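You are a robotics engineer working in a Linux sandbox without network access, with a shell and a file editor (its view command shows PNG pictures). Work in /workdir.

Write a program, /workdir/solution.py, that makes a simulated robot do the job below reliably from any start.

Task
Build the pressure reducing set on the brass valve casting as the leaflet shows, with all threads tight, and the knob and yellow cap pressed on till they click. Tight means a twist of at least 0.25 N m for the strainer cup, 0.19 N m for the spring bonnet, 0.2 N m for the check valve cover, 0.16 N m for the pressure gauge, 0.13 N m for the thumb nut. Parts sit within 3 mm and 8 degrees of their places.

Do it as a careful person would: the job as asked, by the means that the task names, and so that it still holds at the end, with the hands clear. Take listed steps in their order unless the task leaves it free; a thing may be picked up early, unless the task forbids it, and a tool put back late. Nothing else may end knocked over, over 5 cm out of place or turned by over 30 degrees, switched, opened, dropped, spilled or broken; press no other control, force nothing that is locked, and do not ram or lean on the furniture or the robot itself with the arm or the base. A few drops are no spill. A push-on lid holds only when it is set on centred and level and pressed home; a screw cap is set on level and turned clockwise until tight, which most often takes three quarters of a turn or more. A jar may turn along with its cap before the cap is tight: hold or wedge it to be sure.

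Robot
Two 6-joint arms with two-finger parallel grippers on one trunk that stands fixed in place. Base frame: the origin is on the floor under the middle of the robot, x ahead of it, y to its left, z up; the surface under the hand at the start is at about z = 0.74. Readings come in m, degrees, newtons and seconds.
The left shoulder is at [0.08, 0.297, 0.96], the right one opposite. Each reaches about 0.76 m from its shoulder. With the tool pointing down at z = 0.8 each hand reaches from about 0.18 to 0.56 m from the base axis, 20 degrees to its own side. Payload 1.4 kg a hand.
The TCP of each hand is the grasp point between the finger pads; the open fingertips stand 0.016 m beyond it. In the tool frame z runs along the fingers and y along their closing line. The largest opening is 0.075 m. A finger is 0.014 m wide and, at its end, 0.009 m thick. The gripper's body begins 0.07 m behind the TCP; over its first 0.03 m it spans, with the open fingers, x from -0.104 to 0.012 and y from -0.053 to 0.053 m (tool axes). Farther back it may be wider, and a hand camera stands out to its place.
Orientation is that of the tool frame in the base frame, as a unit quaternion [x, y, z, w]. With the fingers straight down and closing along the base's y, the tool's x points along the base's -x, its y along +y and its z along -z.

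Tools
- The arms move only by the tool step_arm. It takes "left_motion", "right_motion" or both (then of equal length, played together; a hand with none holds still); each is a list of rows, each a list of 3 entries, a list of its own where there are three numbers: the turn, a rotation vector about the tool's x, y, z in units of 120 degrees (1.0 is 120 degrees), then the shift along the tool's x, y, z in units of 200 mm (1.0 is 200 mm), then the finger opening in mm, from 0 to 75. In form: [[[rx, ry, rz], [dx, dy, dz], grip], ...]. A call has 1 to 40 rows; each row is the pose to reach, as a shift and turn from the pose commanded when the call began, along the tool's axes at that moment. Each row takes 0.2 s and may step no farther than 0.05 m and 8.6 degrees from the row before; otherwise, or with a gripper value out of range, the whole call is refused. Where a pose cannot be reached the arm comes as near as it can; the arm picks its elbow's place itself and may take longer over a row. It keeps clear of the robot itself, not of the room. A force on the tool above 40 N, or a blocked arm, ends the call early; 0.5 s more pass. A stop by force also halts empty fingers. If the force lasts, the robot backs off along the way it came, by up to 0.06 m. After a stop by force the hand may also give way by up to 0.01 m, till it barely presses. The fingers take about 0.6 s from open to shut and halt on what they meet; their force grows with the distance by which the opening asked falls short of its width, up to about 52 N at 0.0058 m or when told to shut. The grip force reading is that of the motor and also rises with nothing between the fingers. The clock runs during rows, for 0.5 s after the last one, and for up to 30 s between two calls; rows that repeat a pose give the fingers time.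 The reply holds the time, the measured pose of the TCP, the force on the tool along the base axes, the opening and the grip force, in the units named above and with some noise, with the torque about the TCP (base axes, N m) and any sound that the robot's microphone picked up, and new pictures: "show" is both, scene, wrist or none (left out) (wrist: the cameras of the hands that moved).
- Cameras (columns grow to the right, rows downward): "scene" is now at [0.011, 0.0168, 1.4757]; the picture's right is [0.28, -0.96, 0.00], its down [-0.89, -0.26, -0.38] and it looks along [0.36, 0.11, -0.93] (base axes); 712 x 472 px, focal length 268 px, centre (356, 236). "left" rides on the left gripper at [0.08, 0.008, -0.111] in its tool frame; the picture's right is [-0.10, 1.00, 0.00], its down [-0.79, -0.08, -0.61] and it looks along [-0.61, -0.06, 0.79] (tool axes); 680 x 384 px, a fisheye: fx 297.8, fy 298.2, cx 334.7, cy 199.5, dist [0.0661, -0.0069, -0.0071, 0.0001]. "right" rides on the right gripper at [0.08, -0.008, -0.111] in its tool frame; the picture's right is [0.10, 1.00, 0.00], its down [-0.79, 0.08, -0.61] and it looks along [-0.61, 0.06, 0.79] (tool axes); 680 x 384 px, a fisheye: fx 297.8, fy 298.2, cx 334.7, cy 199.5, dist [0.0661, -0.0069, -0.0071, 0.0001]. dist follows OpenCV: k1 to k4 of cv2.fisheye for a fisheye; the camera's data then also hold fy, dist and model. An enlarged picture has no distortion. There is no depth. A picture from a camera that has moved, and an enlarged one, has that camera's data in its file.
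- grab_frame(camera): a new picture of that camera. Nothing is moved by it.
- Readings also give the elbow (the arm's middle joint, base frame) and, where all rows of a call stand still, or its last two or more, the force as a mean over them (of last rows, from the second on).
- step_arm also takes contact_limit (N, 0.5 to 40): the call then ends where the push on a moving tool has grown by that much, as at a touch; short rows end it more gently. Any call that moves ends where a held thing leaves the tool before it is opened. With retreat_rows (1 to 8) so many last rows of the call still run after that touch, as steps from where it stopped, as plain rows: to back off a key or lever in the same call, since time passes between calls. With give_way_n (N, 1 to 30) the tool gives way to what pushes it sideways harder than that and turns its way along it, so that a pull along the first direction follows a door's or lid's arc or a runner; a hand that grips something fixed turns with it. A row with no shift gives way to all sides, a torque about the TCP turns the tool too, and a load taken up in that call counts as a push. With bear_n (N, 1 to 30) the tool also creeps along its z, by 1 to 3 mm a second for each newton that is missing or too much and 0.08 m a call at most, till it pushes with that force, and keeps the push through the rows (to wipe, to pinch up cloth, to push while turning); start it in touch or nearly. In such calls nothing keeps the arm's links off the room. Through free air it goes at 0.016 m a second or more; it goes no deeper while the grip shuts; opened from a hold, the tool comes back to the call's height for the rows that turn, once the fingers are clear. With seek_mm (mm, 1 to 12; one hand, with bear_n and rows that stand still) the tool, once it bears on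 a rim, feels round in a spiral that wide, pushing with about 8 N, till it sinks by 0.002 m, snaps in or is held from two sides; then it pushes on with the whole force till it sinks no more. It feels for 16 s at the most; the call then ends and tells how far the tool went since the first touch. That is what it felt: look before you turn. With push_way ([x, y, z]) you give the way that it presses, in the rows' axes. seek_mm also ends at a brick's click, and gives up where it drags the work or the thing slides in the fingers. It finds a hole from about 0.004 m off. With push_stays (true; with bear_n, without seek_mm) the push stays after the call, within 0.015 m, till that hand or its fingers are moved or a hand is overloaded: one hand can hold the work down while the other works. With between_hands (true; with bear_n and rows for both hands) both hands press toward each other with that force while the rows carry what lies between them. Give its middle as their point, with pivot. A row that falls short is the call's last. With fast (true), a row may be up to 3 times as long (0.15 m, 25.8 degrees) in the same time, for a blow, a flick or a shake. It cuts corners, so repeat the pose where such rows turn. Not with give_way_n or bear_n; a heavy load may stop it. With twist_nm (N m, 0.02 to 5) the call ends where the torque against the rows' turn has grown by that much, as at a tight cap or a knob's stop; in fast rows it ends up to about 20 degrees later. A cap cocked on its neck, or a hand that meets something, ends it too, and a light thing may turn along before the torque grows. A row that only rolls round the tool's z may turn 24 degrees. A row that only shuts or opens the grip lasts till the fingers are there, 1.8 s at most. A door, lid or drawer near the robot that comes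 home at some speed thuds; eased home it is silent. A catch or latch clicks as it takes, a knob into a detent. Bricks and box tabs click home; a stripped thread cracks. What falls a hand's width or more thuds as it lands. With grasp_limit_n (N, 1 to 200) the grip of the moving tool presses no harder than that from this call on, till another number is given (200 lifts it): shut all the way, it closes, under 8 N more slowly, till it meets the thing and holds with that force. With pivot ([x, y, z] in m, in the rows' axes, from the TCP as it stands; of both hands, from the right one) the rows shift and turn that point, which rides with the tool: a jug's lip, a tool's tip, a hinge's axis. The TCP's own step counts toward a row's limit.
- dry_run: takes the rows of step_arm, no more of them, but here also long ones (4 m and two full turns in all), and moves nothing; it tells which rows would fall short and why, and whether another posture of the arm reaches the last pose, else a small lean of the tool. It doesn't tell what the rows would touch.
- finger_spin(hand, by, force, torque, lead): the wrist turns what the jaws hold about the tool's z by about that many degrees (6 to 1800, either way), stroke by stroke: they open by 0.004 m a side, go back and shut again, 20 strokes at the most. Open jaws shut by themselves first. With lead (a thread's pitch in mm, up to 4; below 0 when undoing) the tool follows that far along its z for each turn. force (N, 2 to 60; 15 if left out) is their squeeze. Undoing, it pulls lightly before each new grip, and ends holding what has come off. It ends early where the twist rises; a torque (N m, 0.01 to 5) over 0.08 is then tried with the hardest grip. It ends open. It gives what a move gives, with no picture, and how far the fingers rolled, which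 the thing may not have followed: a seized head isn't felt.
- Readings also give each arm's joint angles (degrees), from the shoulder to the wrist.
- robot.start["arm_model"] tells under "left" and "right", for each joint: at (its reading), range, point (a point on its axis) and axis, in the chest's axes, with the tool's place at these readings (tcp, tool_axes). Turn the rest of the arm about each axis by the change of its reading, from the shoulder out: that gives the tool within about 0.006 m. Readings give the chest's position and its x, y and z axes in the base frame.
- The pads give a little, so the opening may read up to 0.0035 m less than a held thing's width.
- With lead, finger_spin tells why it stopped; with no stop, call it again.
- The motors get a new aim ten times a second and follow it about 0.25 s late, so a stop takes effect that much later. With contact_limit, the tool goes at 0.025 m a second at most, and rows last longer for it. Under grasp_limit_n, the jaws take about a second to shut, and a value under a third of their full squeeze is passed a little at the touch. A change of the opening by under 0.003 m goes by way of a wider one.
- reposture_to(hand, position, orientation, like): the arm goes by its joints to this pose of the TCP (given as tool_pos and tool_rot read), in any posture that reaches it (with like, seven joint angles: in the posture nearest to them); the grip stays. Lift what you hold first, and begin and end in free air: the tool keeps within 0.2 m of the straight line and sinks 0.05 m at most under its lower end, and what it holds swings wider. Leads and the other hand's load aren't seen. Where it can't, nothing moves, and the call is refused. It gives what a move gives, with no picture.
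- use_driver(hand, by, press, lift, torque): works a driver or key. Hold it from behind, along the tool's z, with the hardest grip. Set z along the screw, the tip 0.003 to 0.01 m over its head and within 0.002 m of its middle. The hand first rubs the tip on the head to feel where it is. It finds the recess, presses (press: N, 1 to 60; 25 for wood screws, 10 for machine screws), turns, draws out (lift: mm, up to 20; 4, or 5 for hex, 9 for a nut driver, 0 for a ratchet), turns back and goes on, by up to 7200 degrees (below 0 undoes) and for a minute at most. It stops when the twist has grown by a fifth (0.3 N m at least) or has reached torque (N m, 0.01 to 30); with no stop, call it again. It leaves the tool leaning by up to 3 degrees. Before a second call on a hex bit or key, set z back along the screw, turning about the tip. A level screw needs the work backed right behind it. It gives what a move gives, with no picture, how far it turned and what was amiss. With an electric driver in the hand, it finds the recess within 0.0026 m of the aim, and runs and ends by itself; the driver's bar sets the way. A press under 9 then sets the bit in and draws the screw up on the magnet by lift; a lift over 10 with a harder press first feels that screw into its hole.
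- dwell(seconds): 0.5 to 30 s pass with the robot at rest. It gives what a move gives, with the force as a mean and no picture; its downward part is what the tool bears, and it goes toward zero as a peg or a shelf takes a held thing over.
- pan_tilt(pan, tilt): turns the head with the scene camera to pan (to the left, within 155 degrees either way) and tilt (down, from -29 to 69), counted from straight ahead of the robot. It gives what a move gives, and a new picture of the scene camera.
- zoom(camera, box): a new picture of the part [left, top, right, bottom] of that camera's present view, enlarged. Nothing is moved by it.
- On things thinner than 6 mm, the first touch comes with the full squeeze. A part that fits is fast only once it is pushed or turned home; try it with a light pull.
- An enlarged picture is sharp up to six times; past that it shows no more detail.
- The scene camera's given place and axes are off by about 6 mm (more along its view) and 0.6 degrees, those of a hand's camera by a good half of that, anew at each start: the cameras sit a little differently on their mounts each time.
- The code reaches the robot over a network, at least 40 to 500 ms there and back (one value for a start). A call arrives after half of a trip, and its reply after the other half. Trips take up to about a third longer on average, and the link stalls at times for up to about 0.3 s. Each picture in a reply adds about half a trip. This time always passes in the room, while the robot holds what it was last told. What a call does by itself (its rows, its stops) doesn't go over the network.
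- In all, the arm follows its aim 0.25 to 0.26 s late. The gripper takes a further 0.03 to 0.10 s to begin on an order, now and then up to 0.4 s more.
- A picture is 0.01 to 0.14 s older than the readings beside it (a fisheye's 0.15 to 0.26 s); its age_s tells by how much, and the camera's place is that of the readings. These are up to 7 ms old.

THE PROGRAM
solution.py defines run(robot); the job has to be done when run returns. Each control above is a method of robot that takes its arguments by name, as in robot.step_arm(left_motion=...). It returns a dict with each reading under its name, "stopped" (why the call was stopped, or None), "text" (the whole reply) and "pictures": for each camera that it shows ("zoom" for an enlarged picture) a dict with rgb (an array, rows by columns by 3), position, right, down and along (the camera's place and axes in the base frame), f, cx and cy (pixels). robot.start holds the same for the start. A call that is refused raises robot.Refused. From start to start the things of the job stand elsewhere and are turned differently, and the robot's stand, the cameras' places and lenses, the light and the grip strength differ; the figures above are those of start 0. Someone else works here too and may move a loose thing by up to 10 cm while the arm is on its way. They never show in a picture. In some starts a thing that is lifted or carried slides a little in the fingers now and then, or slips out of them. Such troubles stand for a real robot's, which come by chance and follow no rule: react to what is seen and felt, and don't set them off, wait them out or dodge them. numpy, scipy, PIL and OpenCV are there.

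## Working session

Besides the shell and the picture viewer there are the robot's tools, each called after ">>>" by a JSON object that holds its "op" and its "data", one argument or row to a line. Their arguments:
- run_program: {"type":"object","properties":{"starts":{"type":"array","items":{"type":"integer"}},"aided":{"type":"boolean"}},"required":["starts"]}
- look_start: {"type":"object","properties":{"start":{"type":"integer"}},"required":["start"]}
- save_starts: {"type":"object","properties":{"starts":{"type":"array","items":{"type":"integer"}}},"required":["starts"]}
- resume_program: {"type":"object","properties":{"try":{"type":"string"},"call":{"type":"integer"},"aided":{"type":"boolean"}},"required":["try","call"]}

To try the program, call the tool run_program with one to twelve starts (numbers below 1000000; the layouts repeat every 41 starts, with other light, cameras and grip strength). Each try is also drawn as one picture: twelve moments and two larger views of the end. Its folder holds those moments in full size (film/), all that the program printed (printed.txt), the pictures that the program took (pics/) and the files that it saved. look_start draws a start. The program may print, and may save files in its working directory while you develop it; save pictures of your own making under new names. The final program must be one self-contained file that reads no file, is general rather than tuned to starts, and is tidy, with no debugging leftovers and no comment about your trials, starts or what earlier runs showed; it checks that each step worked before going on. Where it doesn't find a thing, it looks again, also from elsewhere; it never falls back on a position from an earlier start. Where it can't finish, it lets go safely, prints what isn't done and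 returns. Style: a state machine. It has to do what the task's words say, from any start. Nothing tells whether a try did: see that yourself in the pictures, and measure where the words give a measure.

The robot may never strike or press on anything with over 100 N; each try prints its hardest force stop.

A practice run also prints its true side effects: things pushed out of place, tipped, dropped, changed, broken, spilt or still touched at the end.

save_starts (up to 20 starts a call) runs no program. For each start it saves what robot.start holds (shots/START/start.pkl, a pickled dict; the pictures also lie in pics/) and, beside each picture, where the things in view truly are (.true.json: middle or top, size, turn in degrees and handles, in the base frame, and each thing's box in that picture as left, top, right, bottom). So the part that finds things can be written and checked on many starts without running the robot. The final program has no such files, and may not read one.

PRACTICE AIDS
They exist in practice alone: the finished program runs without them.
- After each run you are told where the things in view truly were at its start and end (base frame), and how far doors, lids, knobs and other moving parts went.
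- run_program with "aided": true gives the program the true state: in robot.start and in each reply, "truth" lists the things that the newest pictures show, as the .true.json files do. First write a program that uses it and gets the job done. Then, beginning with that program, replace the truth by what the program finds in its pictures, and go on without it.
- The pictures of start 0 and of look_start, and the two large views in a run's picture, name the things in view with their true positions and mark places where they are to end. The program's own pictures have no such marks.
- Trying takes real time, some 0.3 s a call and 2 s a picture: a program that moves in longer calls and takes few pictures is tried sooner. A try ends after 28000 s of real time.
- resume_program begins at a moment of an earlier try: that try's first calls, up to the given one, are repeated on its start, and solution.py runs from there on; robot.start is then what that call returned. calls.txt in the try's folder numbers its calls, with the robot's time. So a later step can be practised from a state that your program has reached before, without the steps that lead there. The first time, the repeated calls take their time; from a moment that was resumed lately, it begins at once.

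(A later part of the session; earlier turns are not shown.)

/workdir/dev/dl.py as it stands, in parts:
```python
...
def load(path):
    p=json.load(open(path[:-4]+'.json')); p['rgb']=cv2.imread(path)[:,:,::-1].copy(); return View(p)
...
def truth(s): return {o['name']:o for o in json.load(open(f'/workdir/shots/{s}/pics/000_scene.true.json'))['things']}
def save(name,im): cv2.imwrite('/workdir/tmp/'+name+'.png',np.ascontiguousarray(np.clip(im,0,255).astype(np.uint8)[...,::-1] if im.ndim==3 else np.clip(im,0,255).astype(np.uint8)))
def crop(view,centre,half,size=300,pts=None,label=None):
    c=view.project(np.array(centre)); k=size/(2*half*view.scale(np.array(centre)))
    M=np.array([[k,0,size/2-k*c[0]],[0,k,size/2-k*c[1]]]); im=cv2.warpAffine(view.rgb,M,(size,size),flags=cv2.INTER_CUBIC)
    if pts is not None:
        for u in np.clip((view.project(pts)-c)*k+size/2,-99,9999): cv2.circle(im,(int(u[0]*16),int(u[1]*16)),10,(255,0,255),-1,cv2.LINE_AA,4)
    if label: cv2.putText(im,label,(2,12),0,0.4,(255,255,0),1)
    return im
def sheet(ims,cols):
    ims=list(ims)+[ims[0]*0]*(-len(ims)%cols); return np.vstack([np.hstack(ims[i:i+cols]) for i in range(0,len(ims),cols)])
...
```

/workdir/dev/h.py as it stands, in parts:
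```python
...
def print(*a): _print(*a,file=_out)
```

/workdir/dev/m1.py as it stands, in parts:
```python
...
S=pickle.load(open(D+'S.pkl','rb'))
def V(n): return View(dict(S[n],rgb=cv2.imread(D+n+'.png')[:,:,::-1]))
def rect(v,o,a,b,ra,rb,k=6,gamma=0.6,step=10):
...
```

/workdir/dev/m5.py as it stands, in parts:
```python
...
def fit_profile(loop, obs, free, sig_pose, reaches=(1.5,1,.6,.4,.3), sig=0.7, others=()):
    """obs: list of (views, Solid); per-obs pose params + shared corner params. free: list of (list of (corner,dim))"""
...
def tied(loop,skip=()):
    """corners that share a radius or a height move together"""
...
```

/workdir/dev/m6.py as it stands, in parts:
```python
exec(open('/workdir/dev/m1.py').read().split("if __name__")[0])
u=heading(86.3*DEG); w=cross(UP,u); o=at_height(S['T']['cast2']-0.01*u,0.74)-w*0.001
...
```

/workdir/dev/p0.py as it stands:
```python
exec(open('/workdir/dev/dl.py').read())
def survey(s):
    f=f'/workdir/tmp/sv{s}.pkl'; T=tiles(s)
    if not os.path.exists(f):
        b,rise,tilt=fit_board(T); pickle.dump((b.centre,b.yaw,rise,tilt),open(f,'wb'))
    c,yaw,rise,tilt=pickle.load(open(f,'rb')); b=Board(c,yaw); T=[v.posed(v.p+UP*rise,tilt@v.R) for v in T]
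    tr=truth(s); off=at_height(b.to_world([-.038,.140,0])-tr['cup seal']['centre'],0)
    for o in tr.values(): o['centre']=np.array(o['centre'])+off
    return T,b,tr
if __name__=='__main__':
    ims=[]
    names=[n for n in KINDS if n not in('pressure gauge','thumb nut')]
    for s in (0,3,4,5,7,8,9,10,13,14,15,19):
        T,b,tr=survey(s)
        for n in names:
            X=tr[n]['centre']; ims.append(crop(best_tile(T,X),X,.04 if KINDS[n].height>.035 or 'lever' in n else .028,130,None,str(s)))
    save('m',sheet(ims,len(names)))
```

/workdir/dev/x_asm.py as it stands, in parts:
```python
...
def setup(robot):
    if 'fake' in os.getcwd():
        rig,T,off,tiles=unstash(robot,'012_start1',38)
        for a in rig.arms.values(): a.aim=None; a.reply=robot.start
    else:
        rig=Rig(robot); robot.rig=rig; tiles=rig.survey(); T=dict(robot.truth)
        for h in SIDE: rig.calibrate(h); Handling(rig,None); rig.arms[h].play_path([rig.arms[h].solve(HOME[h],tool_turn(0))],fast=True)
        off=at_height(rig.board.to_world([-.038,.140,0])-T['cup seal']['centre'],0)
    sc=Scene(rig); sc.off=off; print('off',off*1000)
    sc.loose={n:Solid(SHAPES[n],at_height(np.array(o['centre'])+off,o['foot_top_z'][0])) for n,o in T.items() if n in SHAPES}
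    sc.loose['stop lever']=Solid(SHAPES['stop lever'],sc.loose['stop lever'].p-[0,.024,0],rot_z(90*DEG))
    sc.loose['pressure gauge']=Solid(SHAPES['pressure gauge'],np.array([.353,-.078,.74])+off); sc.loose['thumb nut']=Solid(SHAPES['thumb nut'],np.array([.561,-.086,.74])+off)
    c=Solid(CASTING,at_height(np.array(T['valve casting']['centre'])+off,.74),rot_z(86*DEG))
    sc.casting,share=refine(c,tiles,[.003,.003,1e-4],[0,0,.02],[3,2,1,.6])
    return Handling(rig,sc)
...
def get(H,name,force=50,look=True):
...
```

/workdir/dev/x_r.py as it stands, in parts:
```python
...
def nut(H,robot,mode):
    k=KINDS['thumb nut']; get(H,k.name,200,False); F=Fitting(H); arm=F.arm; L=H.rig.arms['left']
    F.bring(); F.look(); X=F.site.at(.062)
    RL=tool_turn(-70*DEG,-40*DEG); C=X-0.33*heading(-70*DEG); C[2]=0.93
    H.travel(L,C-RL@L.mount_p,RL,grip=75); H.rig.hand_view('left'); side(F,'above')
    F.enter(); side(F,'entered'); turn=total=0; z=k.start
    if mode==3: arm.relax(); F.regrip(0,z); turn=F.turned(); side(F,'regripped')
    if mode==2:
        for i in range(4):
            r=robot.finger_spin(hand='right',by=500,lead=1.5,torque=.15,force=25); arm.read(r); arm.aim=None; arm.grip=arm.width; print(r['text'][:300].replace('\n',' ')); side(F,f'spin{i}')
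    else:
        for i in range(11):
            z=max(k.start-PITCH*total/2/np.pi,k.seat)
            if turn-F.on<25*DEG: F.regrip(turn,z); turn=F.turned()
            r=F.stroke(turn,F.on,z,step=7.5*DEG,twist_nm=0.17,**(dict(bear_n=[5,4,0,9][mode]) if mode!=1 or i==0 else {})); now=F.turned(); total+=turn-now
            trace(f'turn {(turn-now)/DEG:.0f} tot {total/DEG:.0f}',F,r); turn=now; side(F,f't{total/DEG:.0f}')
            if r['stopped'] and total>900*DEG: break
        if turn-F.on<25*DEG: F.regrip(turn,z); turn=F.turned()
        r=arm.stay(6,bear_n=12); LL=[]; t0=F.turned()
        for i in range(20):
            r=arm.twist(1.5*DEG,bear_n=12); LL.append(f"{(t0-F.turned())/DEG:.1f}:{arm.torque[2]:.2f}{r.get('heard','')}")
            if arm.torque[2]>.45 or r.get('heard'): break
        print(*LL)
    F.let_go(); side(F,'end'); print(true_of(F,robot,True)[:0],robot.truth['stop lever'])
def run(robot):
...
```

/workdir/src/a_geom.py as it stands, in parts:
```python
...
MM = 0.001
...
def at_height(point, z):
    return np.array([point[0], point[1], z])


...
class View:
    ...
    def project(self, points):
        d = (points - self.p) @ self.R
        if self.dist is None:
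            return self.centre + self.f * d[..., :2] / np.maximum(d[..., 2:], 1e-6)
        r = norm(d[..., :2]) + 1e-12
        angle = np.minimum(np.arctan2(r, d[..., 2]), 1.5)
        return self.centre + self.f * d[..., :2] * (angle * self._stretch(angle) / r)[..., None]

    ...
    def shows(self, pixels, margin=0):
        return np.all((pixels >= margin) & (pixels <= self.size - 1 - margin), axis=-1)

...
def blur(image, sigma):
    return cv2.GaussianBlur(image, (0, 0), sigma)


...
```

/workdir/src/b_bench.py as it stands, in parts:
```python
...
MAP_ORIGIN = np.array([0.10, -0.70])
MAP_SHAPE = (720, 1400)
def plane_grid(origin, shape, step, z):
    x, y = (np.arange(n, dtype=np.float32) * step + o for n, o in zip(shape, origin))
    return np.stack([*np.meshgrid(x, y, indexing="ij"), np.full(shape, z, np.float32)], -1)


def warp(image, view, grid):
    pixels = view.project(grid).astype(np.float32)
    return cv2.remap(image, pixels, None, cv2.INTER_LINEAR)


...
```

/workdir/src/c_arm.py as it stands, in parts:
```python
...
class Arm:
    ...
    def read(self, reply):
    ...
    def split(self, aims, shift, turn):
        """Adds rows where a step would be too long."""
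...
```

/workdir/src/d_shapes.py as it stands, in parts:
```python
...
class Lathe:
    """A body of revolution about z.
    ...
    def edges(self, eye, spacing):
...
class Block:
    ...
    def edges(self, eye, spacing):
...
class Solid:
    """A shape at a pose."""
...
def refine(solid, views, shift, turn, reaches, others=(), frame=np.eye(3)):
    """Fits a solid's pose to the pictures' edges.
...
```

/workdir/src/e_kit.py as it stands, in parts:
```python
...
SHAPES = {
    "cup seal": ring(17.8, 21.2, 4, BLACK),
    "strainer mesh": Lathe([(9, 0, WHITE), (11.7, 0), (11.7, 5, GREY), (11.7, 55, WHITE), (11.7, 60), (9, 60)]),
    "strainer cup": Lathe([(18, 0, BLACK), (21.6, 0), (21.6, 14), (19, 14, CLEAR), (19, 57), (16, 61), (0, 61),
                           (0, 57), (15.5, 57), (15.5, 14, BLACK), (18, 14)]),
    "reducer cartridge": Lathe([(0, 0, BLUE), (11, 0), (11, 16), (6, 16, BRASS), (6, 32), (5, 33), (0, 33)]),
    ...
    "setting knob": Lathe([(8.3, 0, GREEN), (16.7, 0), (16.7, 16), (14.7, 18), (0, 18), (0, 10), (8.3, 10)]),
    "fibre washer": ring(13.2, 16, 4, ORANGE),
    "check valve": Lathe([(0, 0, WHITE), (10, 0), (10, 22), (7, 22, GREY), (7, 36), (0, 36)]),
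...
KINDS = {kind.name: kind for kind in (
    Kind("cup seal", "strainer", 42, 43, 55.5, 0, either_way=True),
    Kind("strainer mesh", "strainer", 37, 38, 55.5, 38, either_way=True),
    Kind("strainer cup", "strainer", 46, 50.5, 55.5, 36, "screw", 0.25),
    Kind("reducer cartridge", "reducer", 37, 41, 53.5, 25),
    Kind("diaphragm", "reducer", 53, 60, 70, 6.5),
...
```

View /workdir/tmp/m.png

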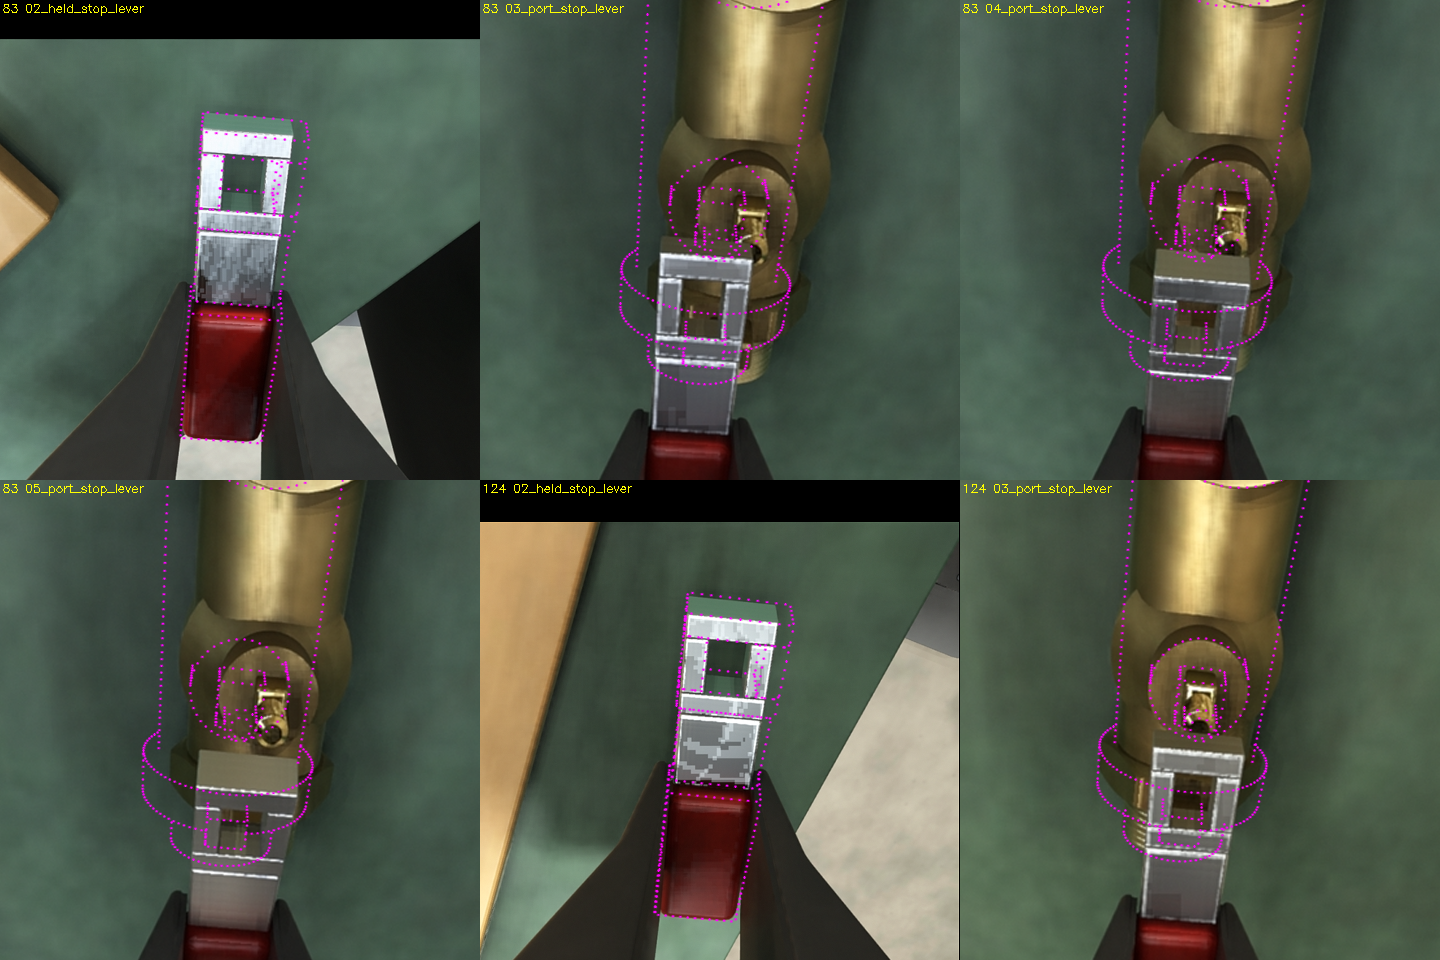

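```bash
cd /workdir && rm -f tmp/m.png && sed -i "s/            X=tr\[n\]\['centre'\]; ims/            X=tr.get(n,tr['cup seal'])['centre']; ims/" dev/p0.py && python3 dev/p0.py; python3 - <<'E'
exec(open('/workdir/dev/p0.py').read().split("if __name__")[0])
for s in range(20):
    tr=truth(s); print(s,[n for n in KINDS if n not in tr],[n for n in tr if n not in KINDS],[(n,o['tilt']) for n,o in tr.items() if o.get('tilt',0)>3])
E
```

```text
0 ['pressure gauge', 'thumb nut'] ['valve casting'] [('slip ring', 41), ('spring bonnet', 99), ('setting knob', 36)]
1 ['pressure gauge', 'thumb nut'] ['valve casting'] []
2 ['pressure gauge', 'thumb nut'] ['valve casting'] []
3 ['pressure gauge', 'thumb nut'] ['valve casting'] [('check valve', 90)]
4 ['pressure gauge', 'thumb nut'] ['valve casting'] [('spring bonnet', 99)]
5 ['pressure gauge', 'thumb nut'] ['valve casting'] [('spring plate', 24), ('check valve', 90)]
6 ['pressure gauge', 'thumb nut'] ['valve casting'] [('check valve cover', 28)]
7 ['pressure gauge', 'thumb nut'] ['valve casting'] [('slip ring', 28), ('test point cap', 89)]
8 ['pressure gauge', 'thumb nut'] ['valve casting'] [('slip ring', 33), ('setting knob', 180)]
9 ['pressure gauge', 'thumb nut'] ['valve casting'] [('setting knob', 35), ('check valve cover', 102)]
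10 ['pressure gauge', 'thumb nut'] ['valve casting'] [('strainer cup', 93), ('check valve cover', 33)]
11 ['pressure gauge', 'thumb nut'] ['valve casting'] []
12 ['pressure gauge', 'thumb nut'] ['valve casting'] [('strainer cup', 93)]
13 ['pressure gauge', 'thumb nut'] ['valve casting'] [('reducer cartridge', 90), ('slip ring', 32), ('strainer cup', 93)]
14 ['test point cap', 'thumb nut'] ['valve casting'] [('check valve cover', 102)]
15 ['pressure gauge', 'thumb nut'] ['valve casting'] [('reducer cartridge', 90), ('spring bonnet', 17)]
16 ['pressure gauge', 'thumb nut'] ['valve casting'] []
17 ['pressure gauge', 'thumb nut'] ['valve casting'] []
18 ['pressure gauge', 'thumb nut'] ['valve casting'] [('slip ring', 36)]
19 ['test point cap', 'thumb nut'] ['valve casting'] [('spring bonnet', 17)]
```

View /workdir/tmp/m.png

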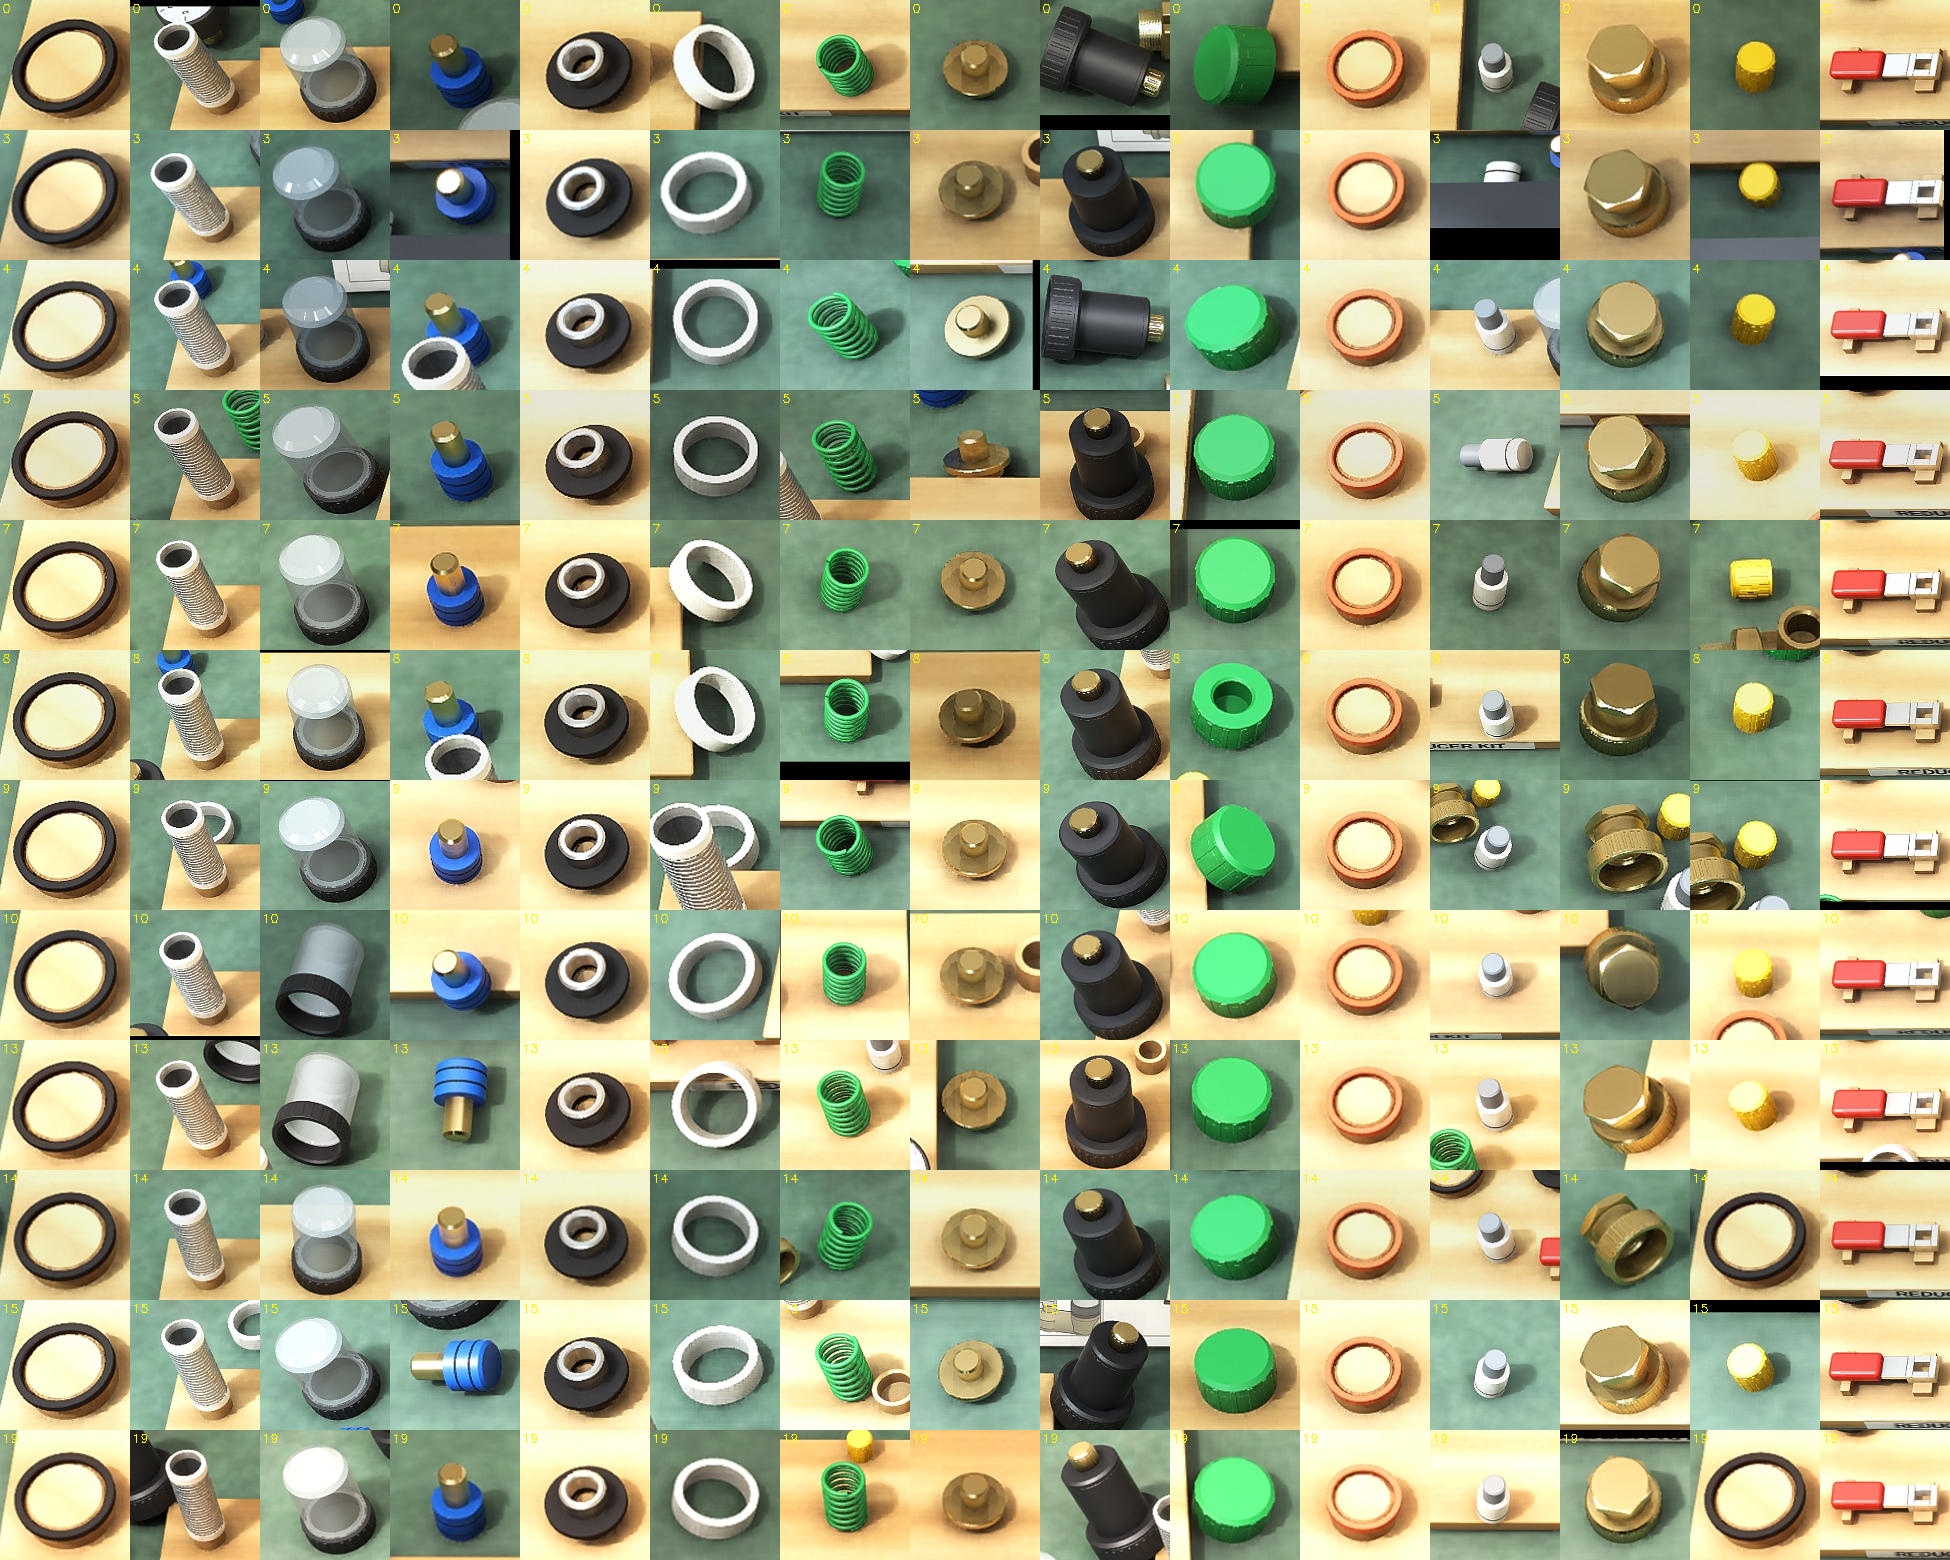

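```bash
cd /workdir && rm -f tmp/m.png && python3 - <<'E'
exec(open('/workdir/dev/p0.py').read().split("if __name__")[0])
ims=[]
grid=plane_grid(MAP_ORIGIN,np.array(MAP_SHAPE)*10//22,2.2*MM,.75)
for s in (0,2,3,5,8,9,11,13,14,15,16,19):
    T,b,tr=survey(s); im=np.zeros(grid.shape[:2]+(3,),np.uint8)
    for v in T:
        m=v.shows(v.project(grid),2); im[m]=warp(blur(v.rgb,1.5),v,grid)[m]
    im=np.ascontiguousarray(im[::-1,::-1]); cv2.putText(im,str(s),(4,20),0,.7,(255,255,0),2); ims.append(im)
save('m',sheet(ims,3))
E
```

```text
(no output)
```

View /workdir/tmp/m.png

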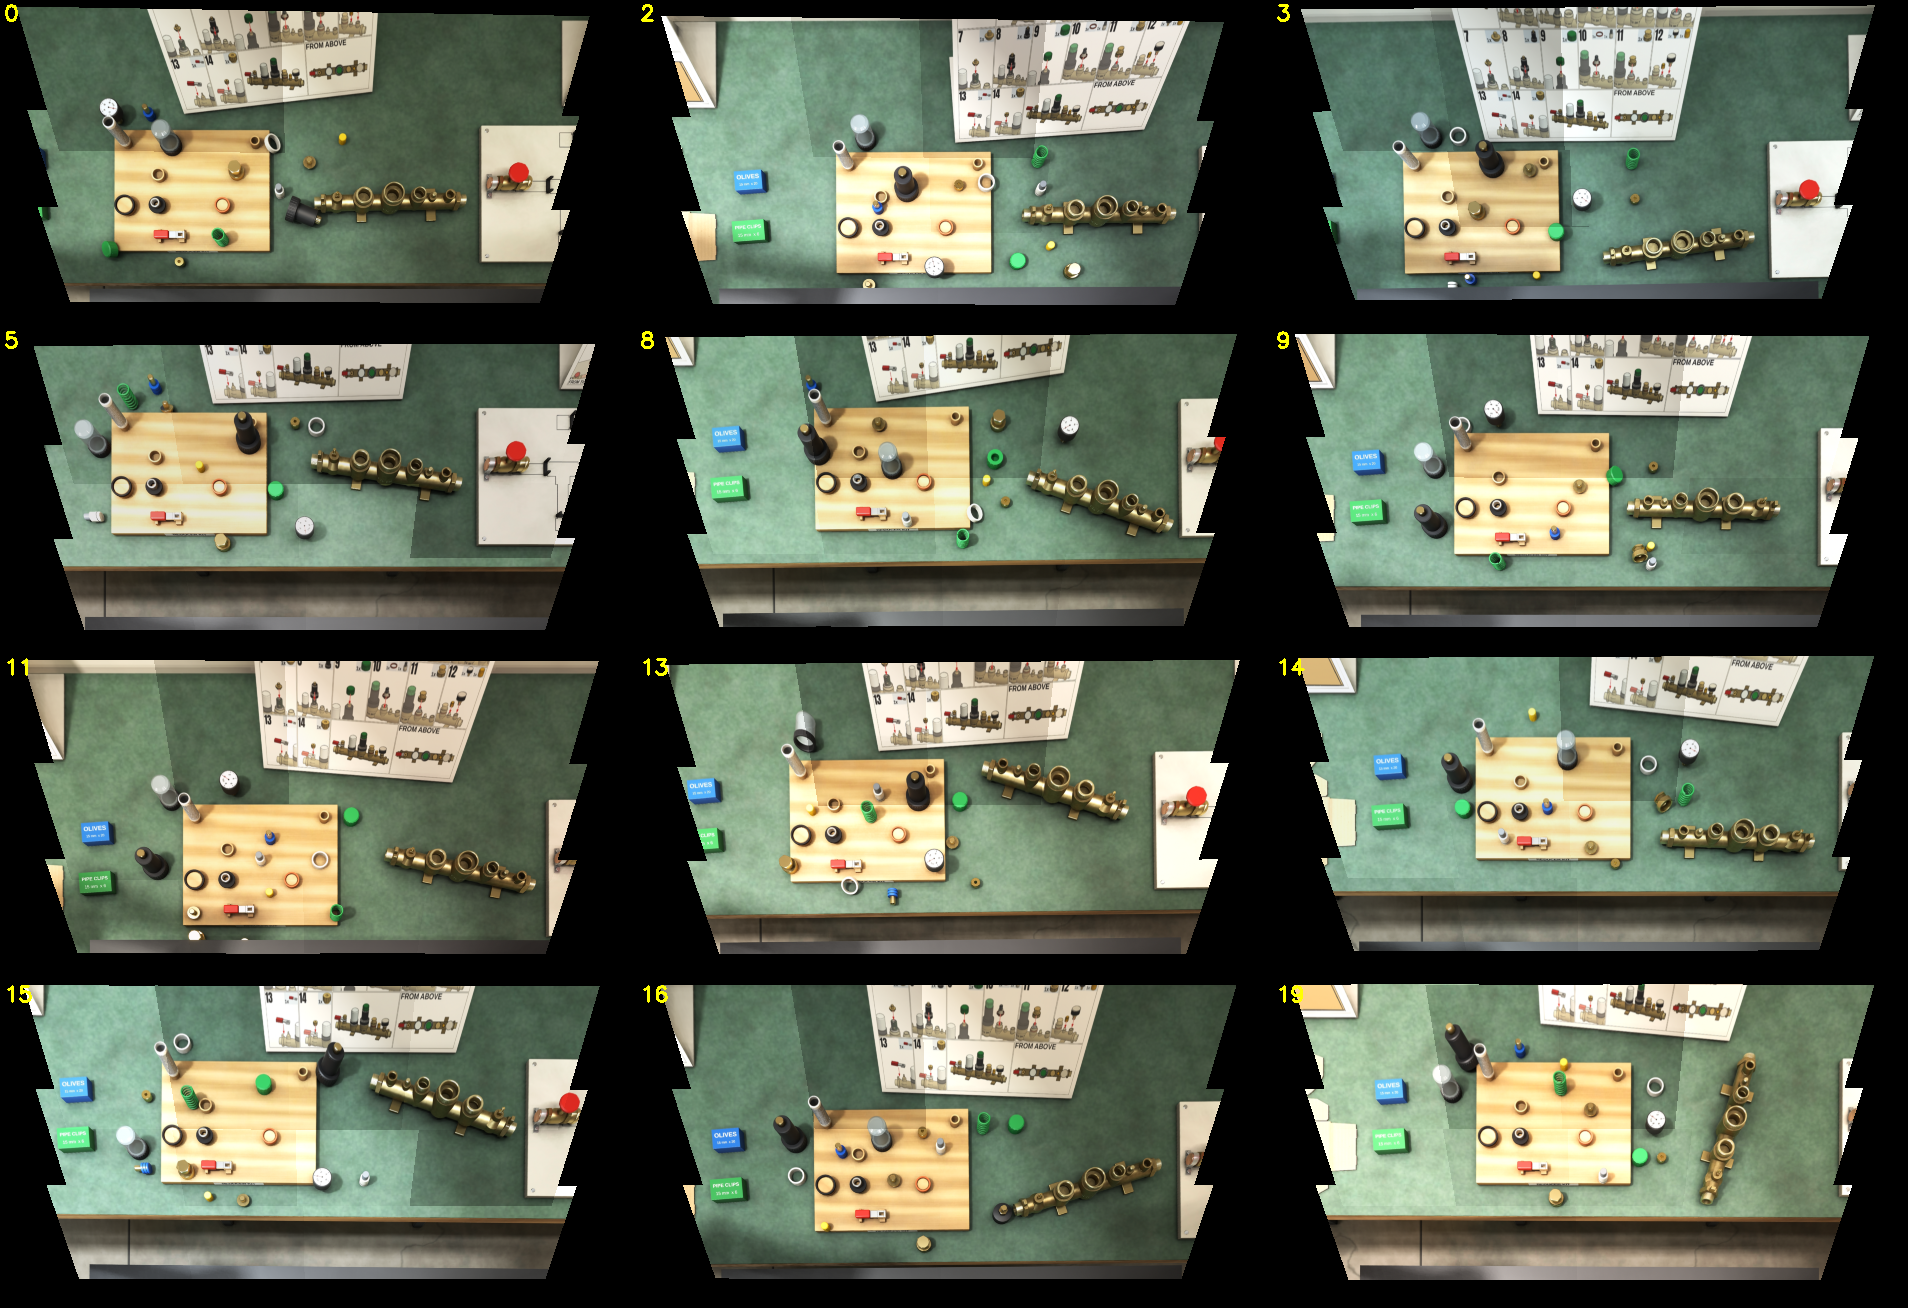

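```bash
cd /workdir && rm -f tmp/m.png; cat dev/m1.py | head -14; ls runs/008_start1 | head -50 | tr '\n' ' '; echo; ls runs/02[1-2]_*/*side*.png | tr '\n' ' '
```

```text
exec(open('/workdir/dev/dl.py').read())
D='/workdir/runs/008_start1/'
S=pickle.load(open(D+'S.pkl','rb'))
def V(n): return View(dict(S[n],rgb=cv2.imread(D+n+'.png')[:,:,::-1]))
def rect(v,o,a,b,ra,rb,k=6,gamma=0.6,step=10):
    A=np.arange(ra[0]*k,ra[1]*k)/k; B=np.arange(rb[1]*k,rb[0]*k,-1)/k
    G=o+MM*(A[None,:,None]*a+B[:,None,None]*b)
    im=(255*(warp(v.rgb,v,G)/255.)**gamma).astype(np.uint8).copy(); ov=im.copy()
    for x in range(int(np.ceil(ra[0]/step)*step),ra[1],step):
        c=int((x-ra[0])*k); cv2.line(ov,(c,0),(c,im.shape[0]),(0,255,255),1); cv2.putText(im,str(x),(c+2,12),0,0.4,(255,255,0),1);cv2.putText(ov,str(x),(c+2,12),0,0.4,(255,255,0),1)
    for y in range(int(np.ceil(rb[0]/step)*step),rb[1],step):
        c=int((rb[1]-y)*k); cv2.line(ov,(0,c),(im.shape[1],c),(0,255,255),1); cv2.putText(im,str(y),(2,c-2),0,0.4,(255,255,0),1);cv2.putText(ov,str(y),(2,c-2),0,0.4,(255,255,0),1)
    return cv2.addWeighted(im,0.7,ov,0.3,0)
if __name__=='__main__':
S.pkl calls.txt cast00.png cast01.png cast10.png cast11.png cast20.png cast21.png cast30.png cast31.png cast40.png cast41.png check_valve0.png check_valve_cover0.png coil_spring0.png cup_seal0.png diaphragm0.png fibre_washer0.png film film.png gauge0.png gs0.png gs1.png gs2.png gs3.png gw0.png gw1.png gw2.png gw3.png gz0.png gz1.png gz2.png gz3.png nut0.png pics printed.txt reducer_cartridge0.png setting_knob0.png slip_ring0.png solution.py spring_bonnet0.png spring_plate0.png stop_lever0.png strainer_cup0.png strainer_mesh0.png test_point_cap0.png 
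runs/021_start1/03_side0_cup_seal.png runs/021_start1/04_side1_cup_seal.png runs/021_start1/11_side0_strainer_mesh.png runs/021_start1/12_side1_strainer_mesh.png runs/021_start1/19_side0_strainer_cup.png runs/021_start1/20_side1_strainer_cup.png runs/021_start1/27_side0_reducer_cartridge.png runs/021_start1/28_side1_reducer_cartridge.png runs/021_start1/35_side0_diaphragm.png runs/021_start1/36_side1_diaphragm.png runs/022_start42/13_side0_slip_ring.png runs/022_start42/14_side1_slip_ring.png runs/022_start42/20_side0_coil_spring.png runs/022_start42/21_side1_coil_spring.png runs/022_start42/31_side0_spring_bonnet.png runs/022_start42/32_side1_spring_bonnet.png runs/022_start42/38_side0_setting_knob.png runs/022_start42/39_side1_setting_knob.png runs/022_start83/02_side0_fibre_washer.png runs/022_start83/03_side1_fibre_washer.png runs/022_start83/09_side0_check_valve.png runs/022_start83/10_side1_check_valve.png 
```

```bash
cd /workdir && rm -f tmp/m.png; python3 - <<'E'
exec(open('/workdir/dev/m1.py').read().split("if __name__")[0])
T=truth(1); ims=[]
for n in ('cup seal','diaphragm','check valve cover','gauge','spring plate','test point cap','nut','setting knob','fibre washer'):
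    X=S['T'][n]; v=V(n.replace(' ','_')+'0'); z0=T[n]['foot_top_z'][0] if n in T else 0.74
    k={'gauge':'pressure gauge','nut':'thumb nut'}.get(n,n)
    if n=='gauge': X=X+[-.008,0.001,0]
    if n=='nut': X=X+[.011,0.002,0]
    so,share=refine(Solid(SHAPES[k],at_height(X,z0)),[v],[.005,.005,.0003],0,[4,3,2,1,.6,.4])
    ims.append(crop(v,so.middle,so.size*.85,480,so.edges(v.p,1.3*MM)[0],f'{k} {share:.2f}'))
v=V('stop_lever0'); X=at_height(S['T']['stop lever'],.768)
im=rect(v,X,np.array([0,1.,0]),np.array([-1.,0,0]),(-40,40),(-20,20),18,step=5); 
ims2=sheet(ims,3); save('m',np.vstack([ims2,im]))
print(v.p-X)
E
```

```text
[-0.21  0.05  0.15]
```

View /workdir/tmp/m.png

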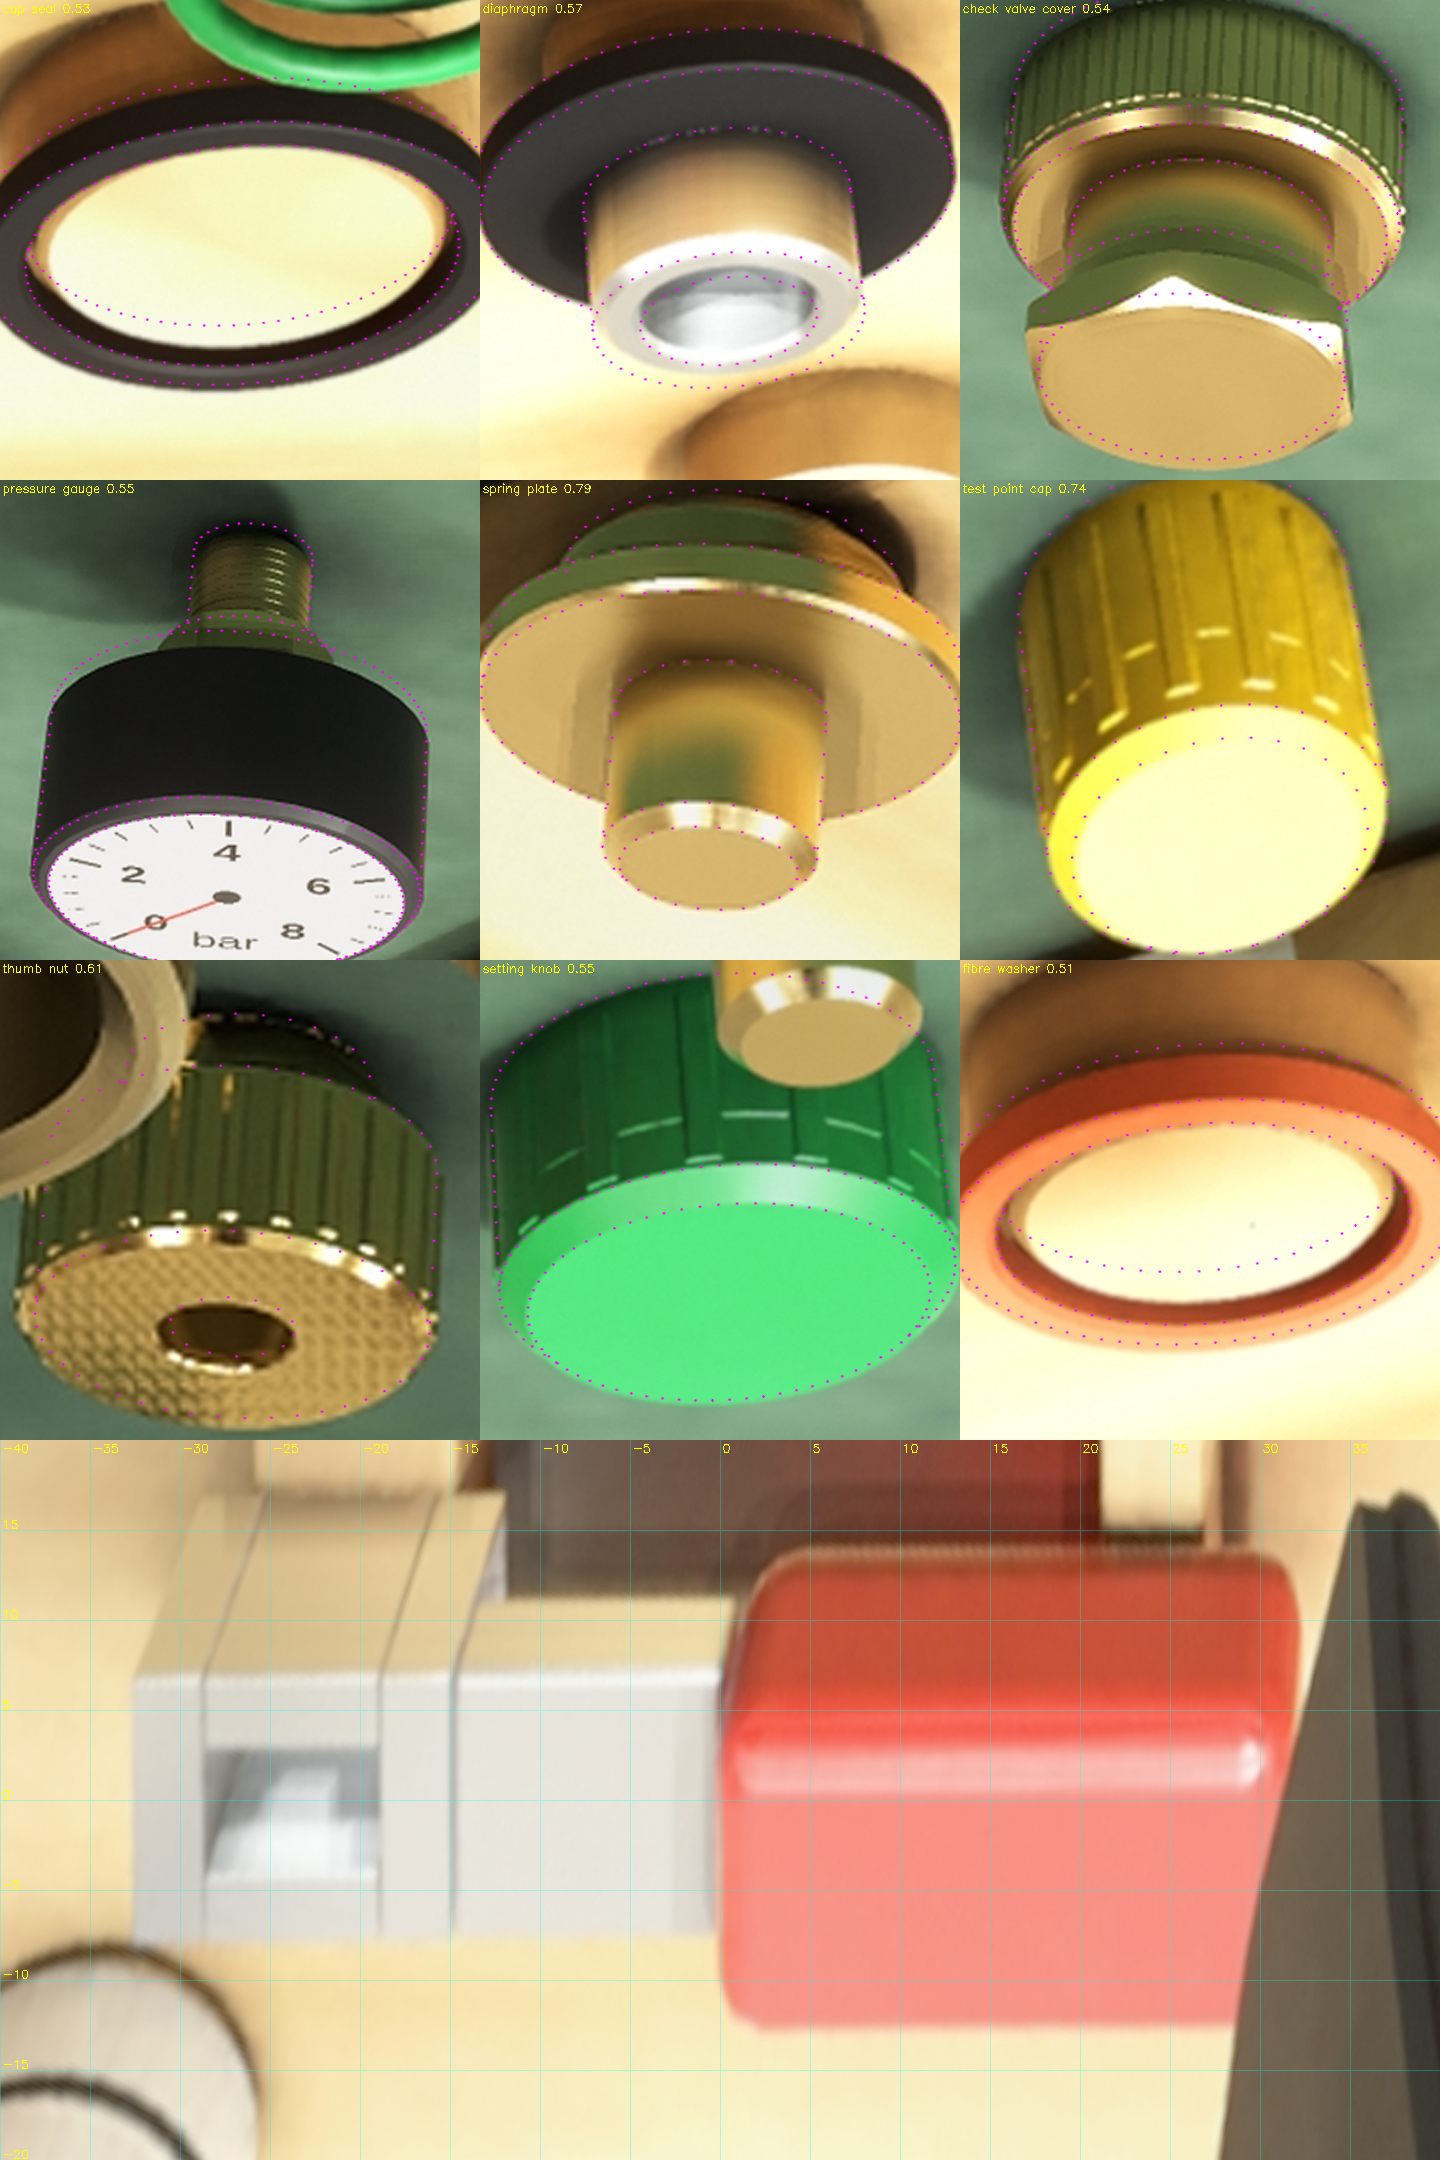

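```bash
cd /workdir && rm -f tmp/m.png; cat > dev/m7.py <<'E'
exec(open('/workdir/dev/m5.py').read().split("if __name__")[0])
T=truth(1)
LOOPS={
'cup seal':[(17.8,0),(20.6,0),(21.2,.6),(21.2,3.4),(20.6,4),(18.4,4),(17.8,3.4)],
'fibre washer':[(13.2,0),(16,0),(16,3.5),(13.2,3.5)],
'slip ring':[(14.3,0),(17.7,0),(17.7,11),(14.3,11)],
'diaphragm':[(0,0),(17.7,0),(17.7,3.5),(10,3.5),(10,12.7),(9,13.5),(6.5,13.5),(6.5,4),(0,4)],
'check valve cover':[(13.5,0),(16.2,0),(16.2,12),(15.2,13),(10.5,13),(10.5,21),(12.6,21),(12.6,26),(11.8,27),(0,27),(0,23),(8,23),(8,10),(13.5,10)],
'pressure gauge':[(0,0),(6.6,0),(6.6,14),(9.5,14),(9.5,23),(18.5,23),(20,24.5),(20,41),(18.3,42),(0,42)],
'thumb nut':[(3.2,0),(6,0),(6,5),(9.5,5),(9.5,13.3),(8.8,14),(3.2,14)],
'spring plate':[(0,0),(9.5,0),(9.5,6),(13.6,6),(13.6,9),(6,9),(6,18),(5,19),(0,19)],
'test point cap':[(5.2,0),(8.1,0),(8.1,16),(7,17),(0,17),(0,11),(5.2,11)],
'setting knob':[(8.3,0),(16.7,0),(16.7,16),(14.7,18),(0,18),(0,10),(8.3,10)],
'check valve':[(0,0),(10,0),(10,22),(7,22),(7,36),(0,36)],
'reducer cartridge':[(0,0),(11,0),(11,16),(6,16),(6,32),(5,33),(0,33)],
'strainer mesh':[(9,0),(11.7,0),(11.7,5),(11.7,55),(11.7,60),(9,60)],
'strainer cup':[(18,0),(21.6,0),(21.6,14),(19,14),(19,57),(16,61),(0,61),(0,57),(15.5,57),(15.5,14),(18,14)],
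'spring bonnet':[(22.5,0),(25,0),(25,16),(23,18),(18,18),(18,61.5),(16.5,63),(8,63),(8,72),(7,73),(0,73),(0,58),(14.5,58),(14.5,14),(22.5,14)]}
def logs(name):
    for D in sorted(glob.glob('/workdir/runs/02[1-4]_*/')):
        if not os.path.exists(D+'LOG.pkl'): continue
        for l in pickle.load(open(D+'LOG.pkl','rb')):
            if l[0][3:] in ('pick_'+name.replace(' ','_'),'side0_'+name.replace(' ','_'),'side1_'+name.replace(' ','_')): yield D,l
ims=[]
for k in sys.argv[1:] or LOOPS:
    loop=[c+((0,) if i==0 else ()) for i,c in enumerate(LOOPS[k])]; sh=Lathe(loop)
    n={'pressure gauge':'gauge','thumb nut':'nut'}.get(k,k); X=S['T'][n]+{'gauge':[-.008,.001,0],'nut':[.011,.002,0]}.get(n,0)
    v=V(n.replace(' ','_')+'0'); so,_=refine(Solid(sh,at_height(X,T[n]['foot_top_z'][0] if n in T else .74)),[v],[.005,.005,.0003],0,[4,3,2,1,.6,.4]); obs=[([v],so)]
    for D,l in list(logs(k))[:7]:
        if 'side' in l[0]: continue
        v=load(D+l[0]+'.png'); so,share=refine(Solid(sh,l[1],l[2]),[v],[.003,.003,.0005],0,[2,1,.6,.4])
        if share>.4: obs.append(([v],so))
    H=max(c[1] for c in loop)
    b,sos,share=fit_profile(loop,obs,tied(loop,(0,)),[.002,.002,.0004,.003,.003,1e-6],sig=.5,reaches=(1,.7,.5,.4,.3))
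    print(k,len(obs),round(share,2),T.get(k,{}).get('size'),[tuple(np.round(q,1).tolist()) for q in b])
    ims+=[crop(o[0][0],so.middle,so.size*.9,240,so.edges(o[0][0].p,1.5*MM)[0]) for o,so in list(zip(obs,sos))[:2]]
save('m',sheet(ims,8))
E
python3 dev/m7.py
```

```text
Traceback (most recent call last):
  File "/workdir/dev/m7.py", line 1, in <module>
    exec(open('/workdir/dev/m5.py').read().split("if __name__")[0])
    ~~~~^^^^^^^^^^^^^^^^^^^^^^^^^^^^^^^^^^^^^^^^^^^^^^^^^^^^^^^^^^^
  File "<string>", line 1
    exec(open('/workdir/dev/m1.py').read().split("
                                                 ^
SyntaxError: unterminated string literal (detected at line 1)
```

View /workdir/tmp/m.png

```text
The path /workdir/tmp/m.png does not exist. Please provide a valid path.
```

```bash
cd /workdir && sed -i "1s/.*/exec(open('\/workdir\/dev\/m5.py').read().split('\\\\nif __name__')[0])/" dev/m7.py && python3 dev/m7.py
```

```text
cup seal 5 0.88 [0.042, 0.042, 0.004] [(18.0, 0.0), (20.6, 0.0), (21.5, 0.0), (21.5, 3.3), (21.3, 3.7), (18.5, 3.7), (17.9, 3.1)][ WARN:0@2.007] global loadsave.cpp:275 findDecoder imread_('/workdir/runs/022_start1/fibre_washer0.png'): can't open/read file: check file path/integrity
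Traceback (most recent call last):
  File "/workdir/dev/m7.py", line 28, in <module>
    v=V(n.replace(' ','_')+'0'); so,_=refine(Solid(sh,at_height(X,T[n]['foot_top_z'][0] if n in T else .74)),[v],[.005,.005,.0003],0,[4,3,2,1,.6,.4]); obs=[([v],so)]
  File "<string>", line 4, in V
TypeError: 'NoneType' object is not subscriptable
```

View /workdir/tmp/m.png

```text
The path /workdir/tmp/m.png does not exist. Please provide a valid path.
```

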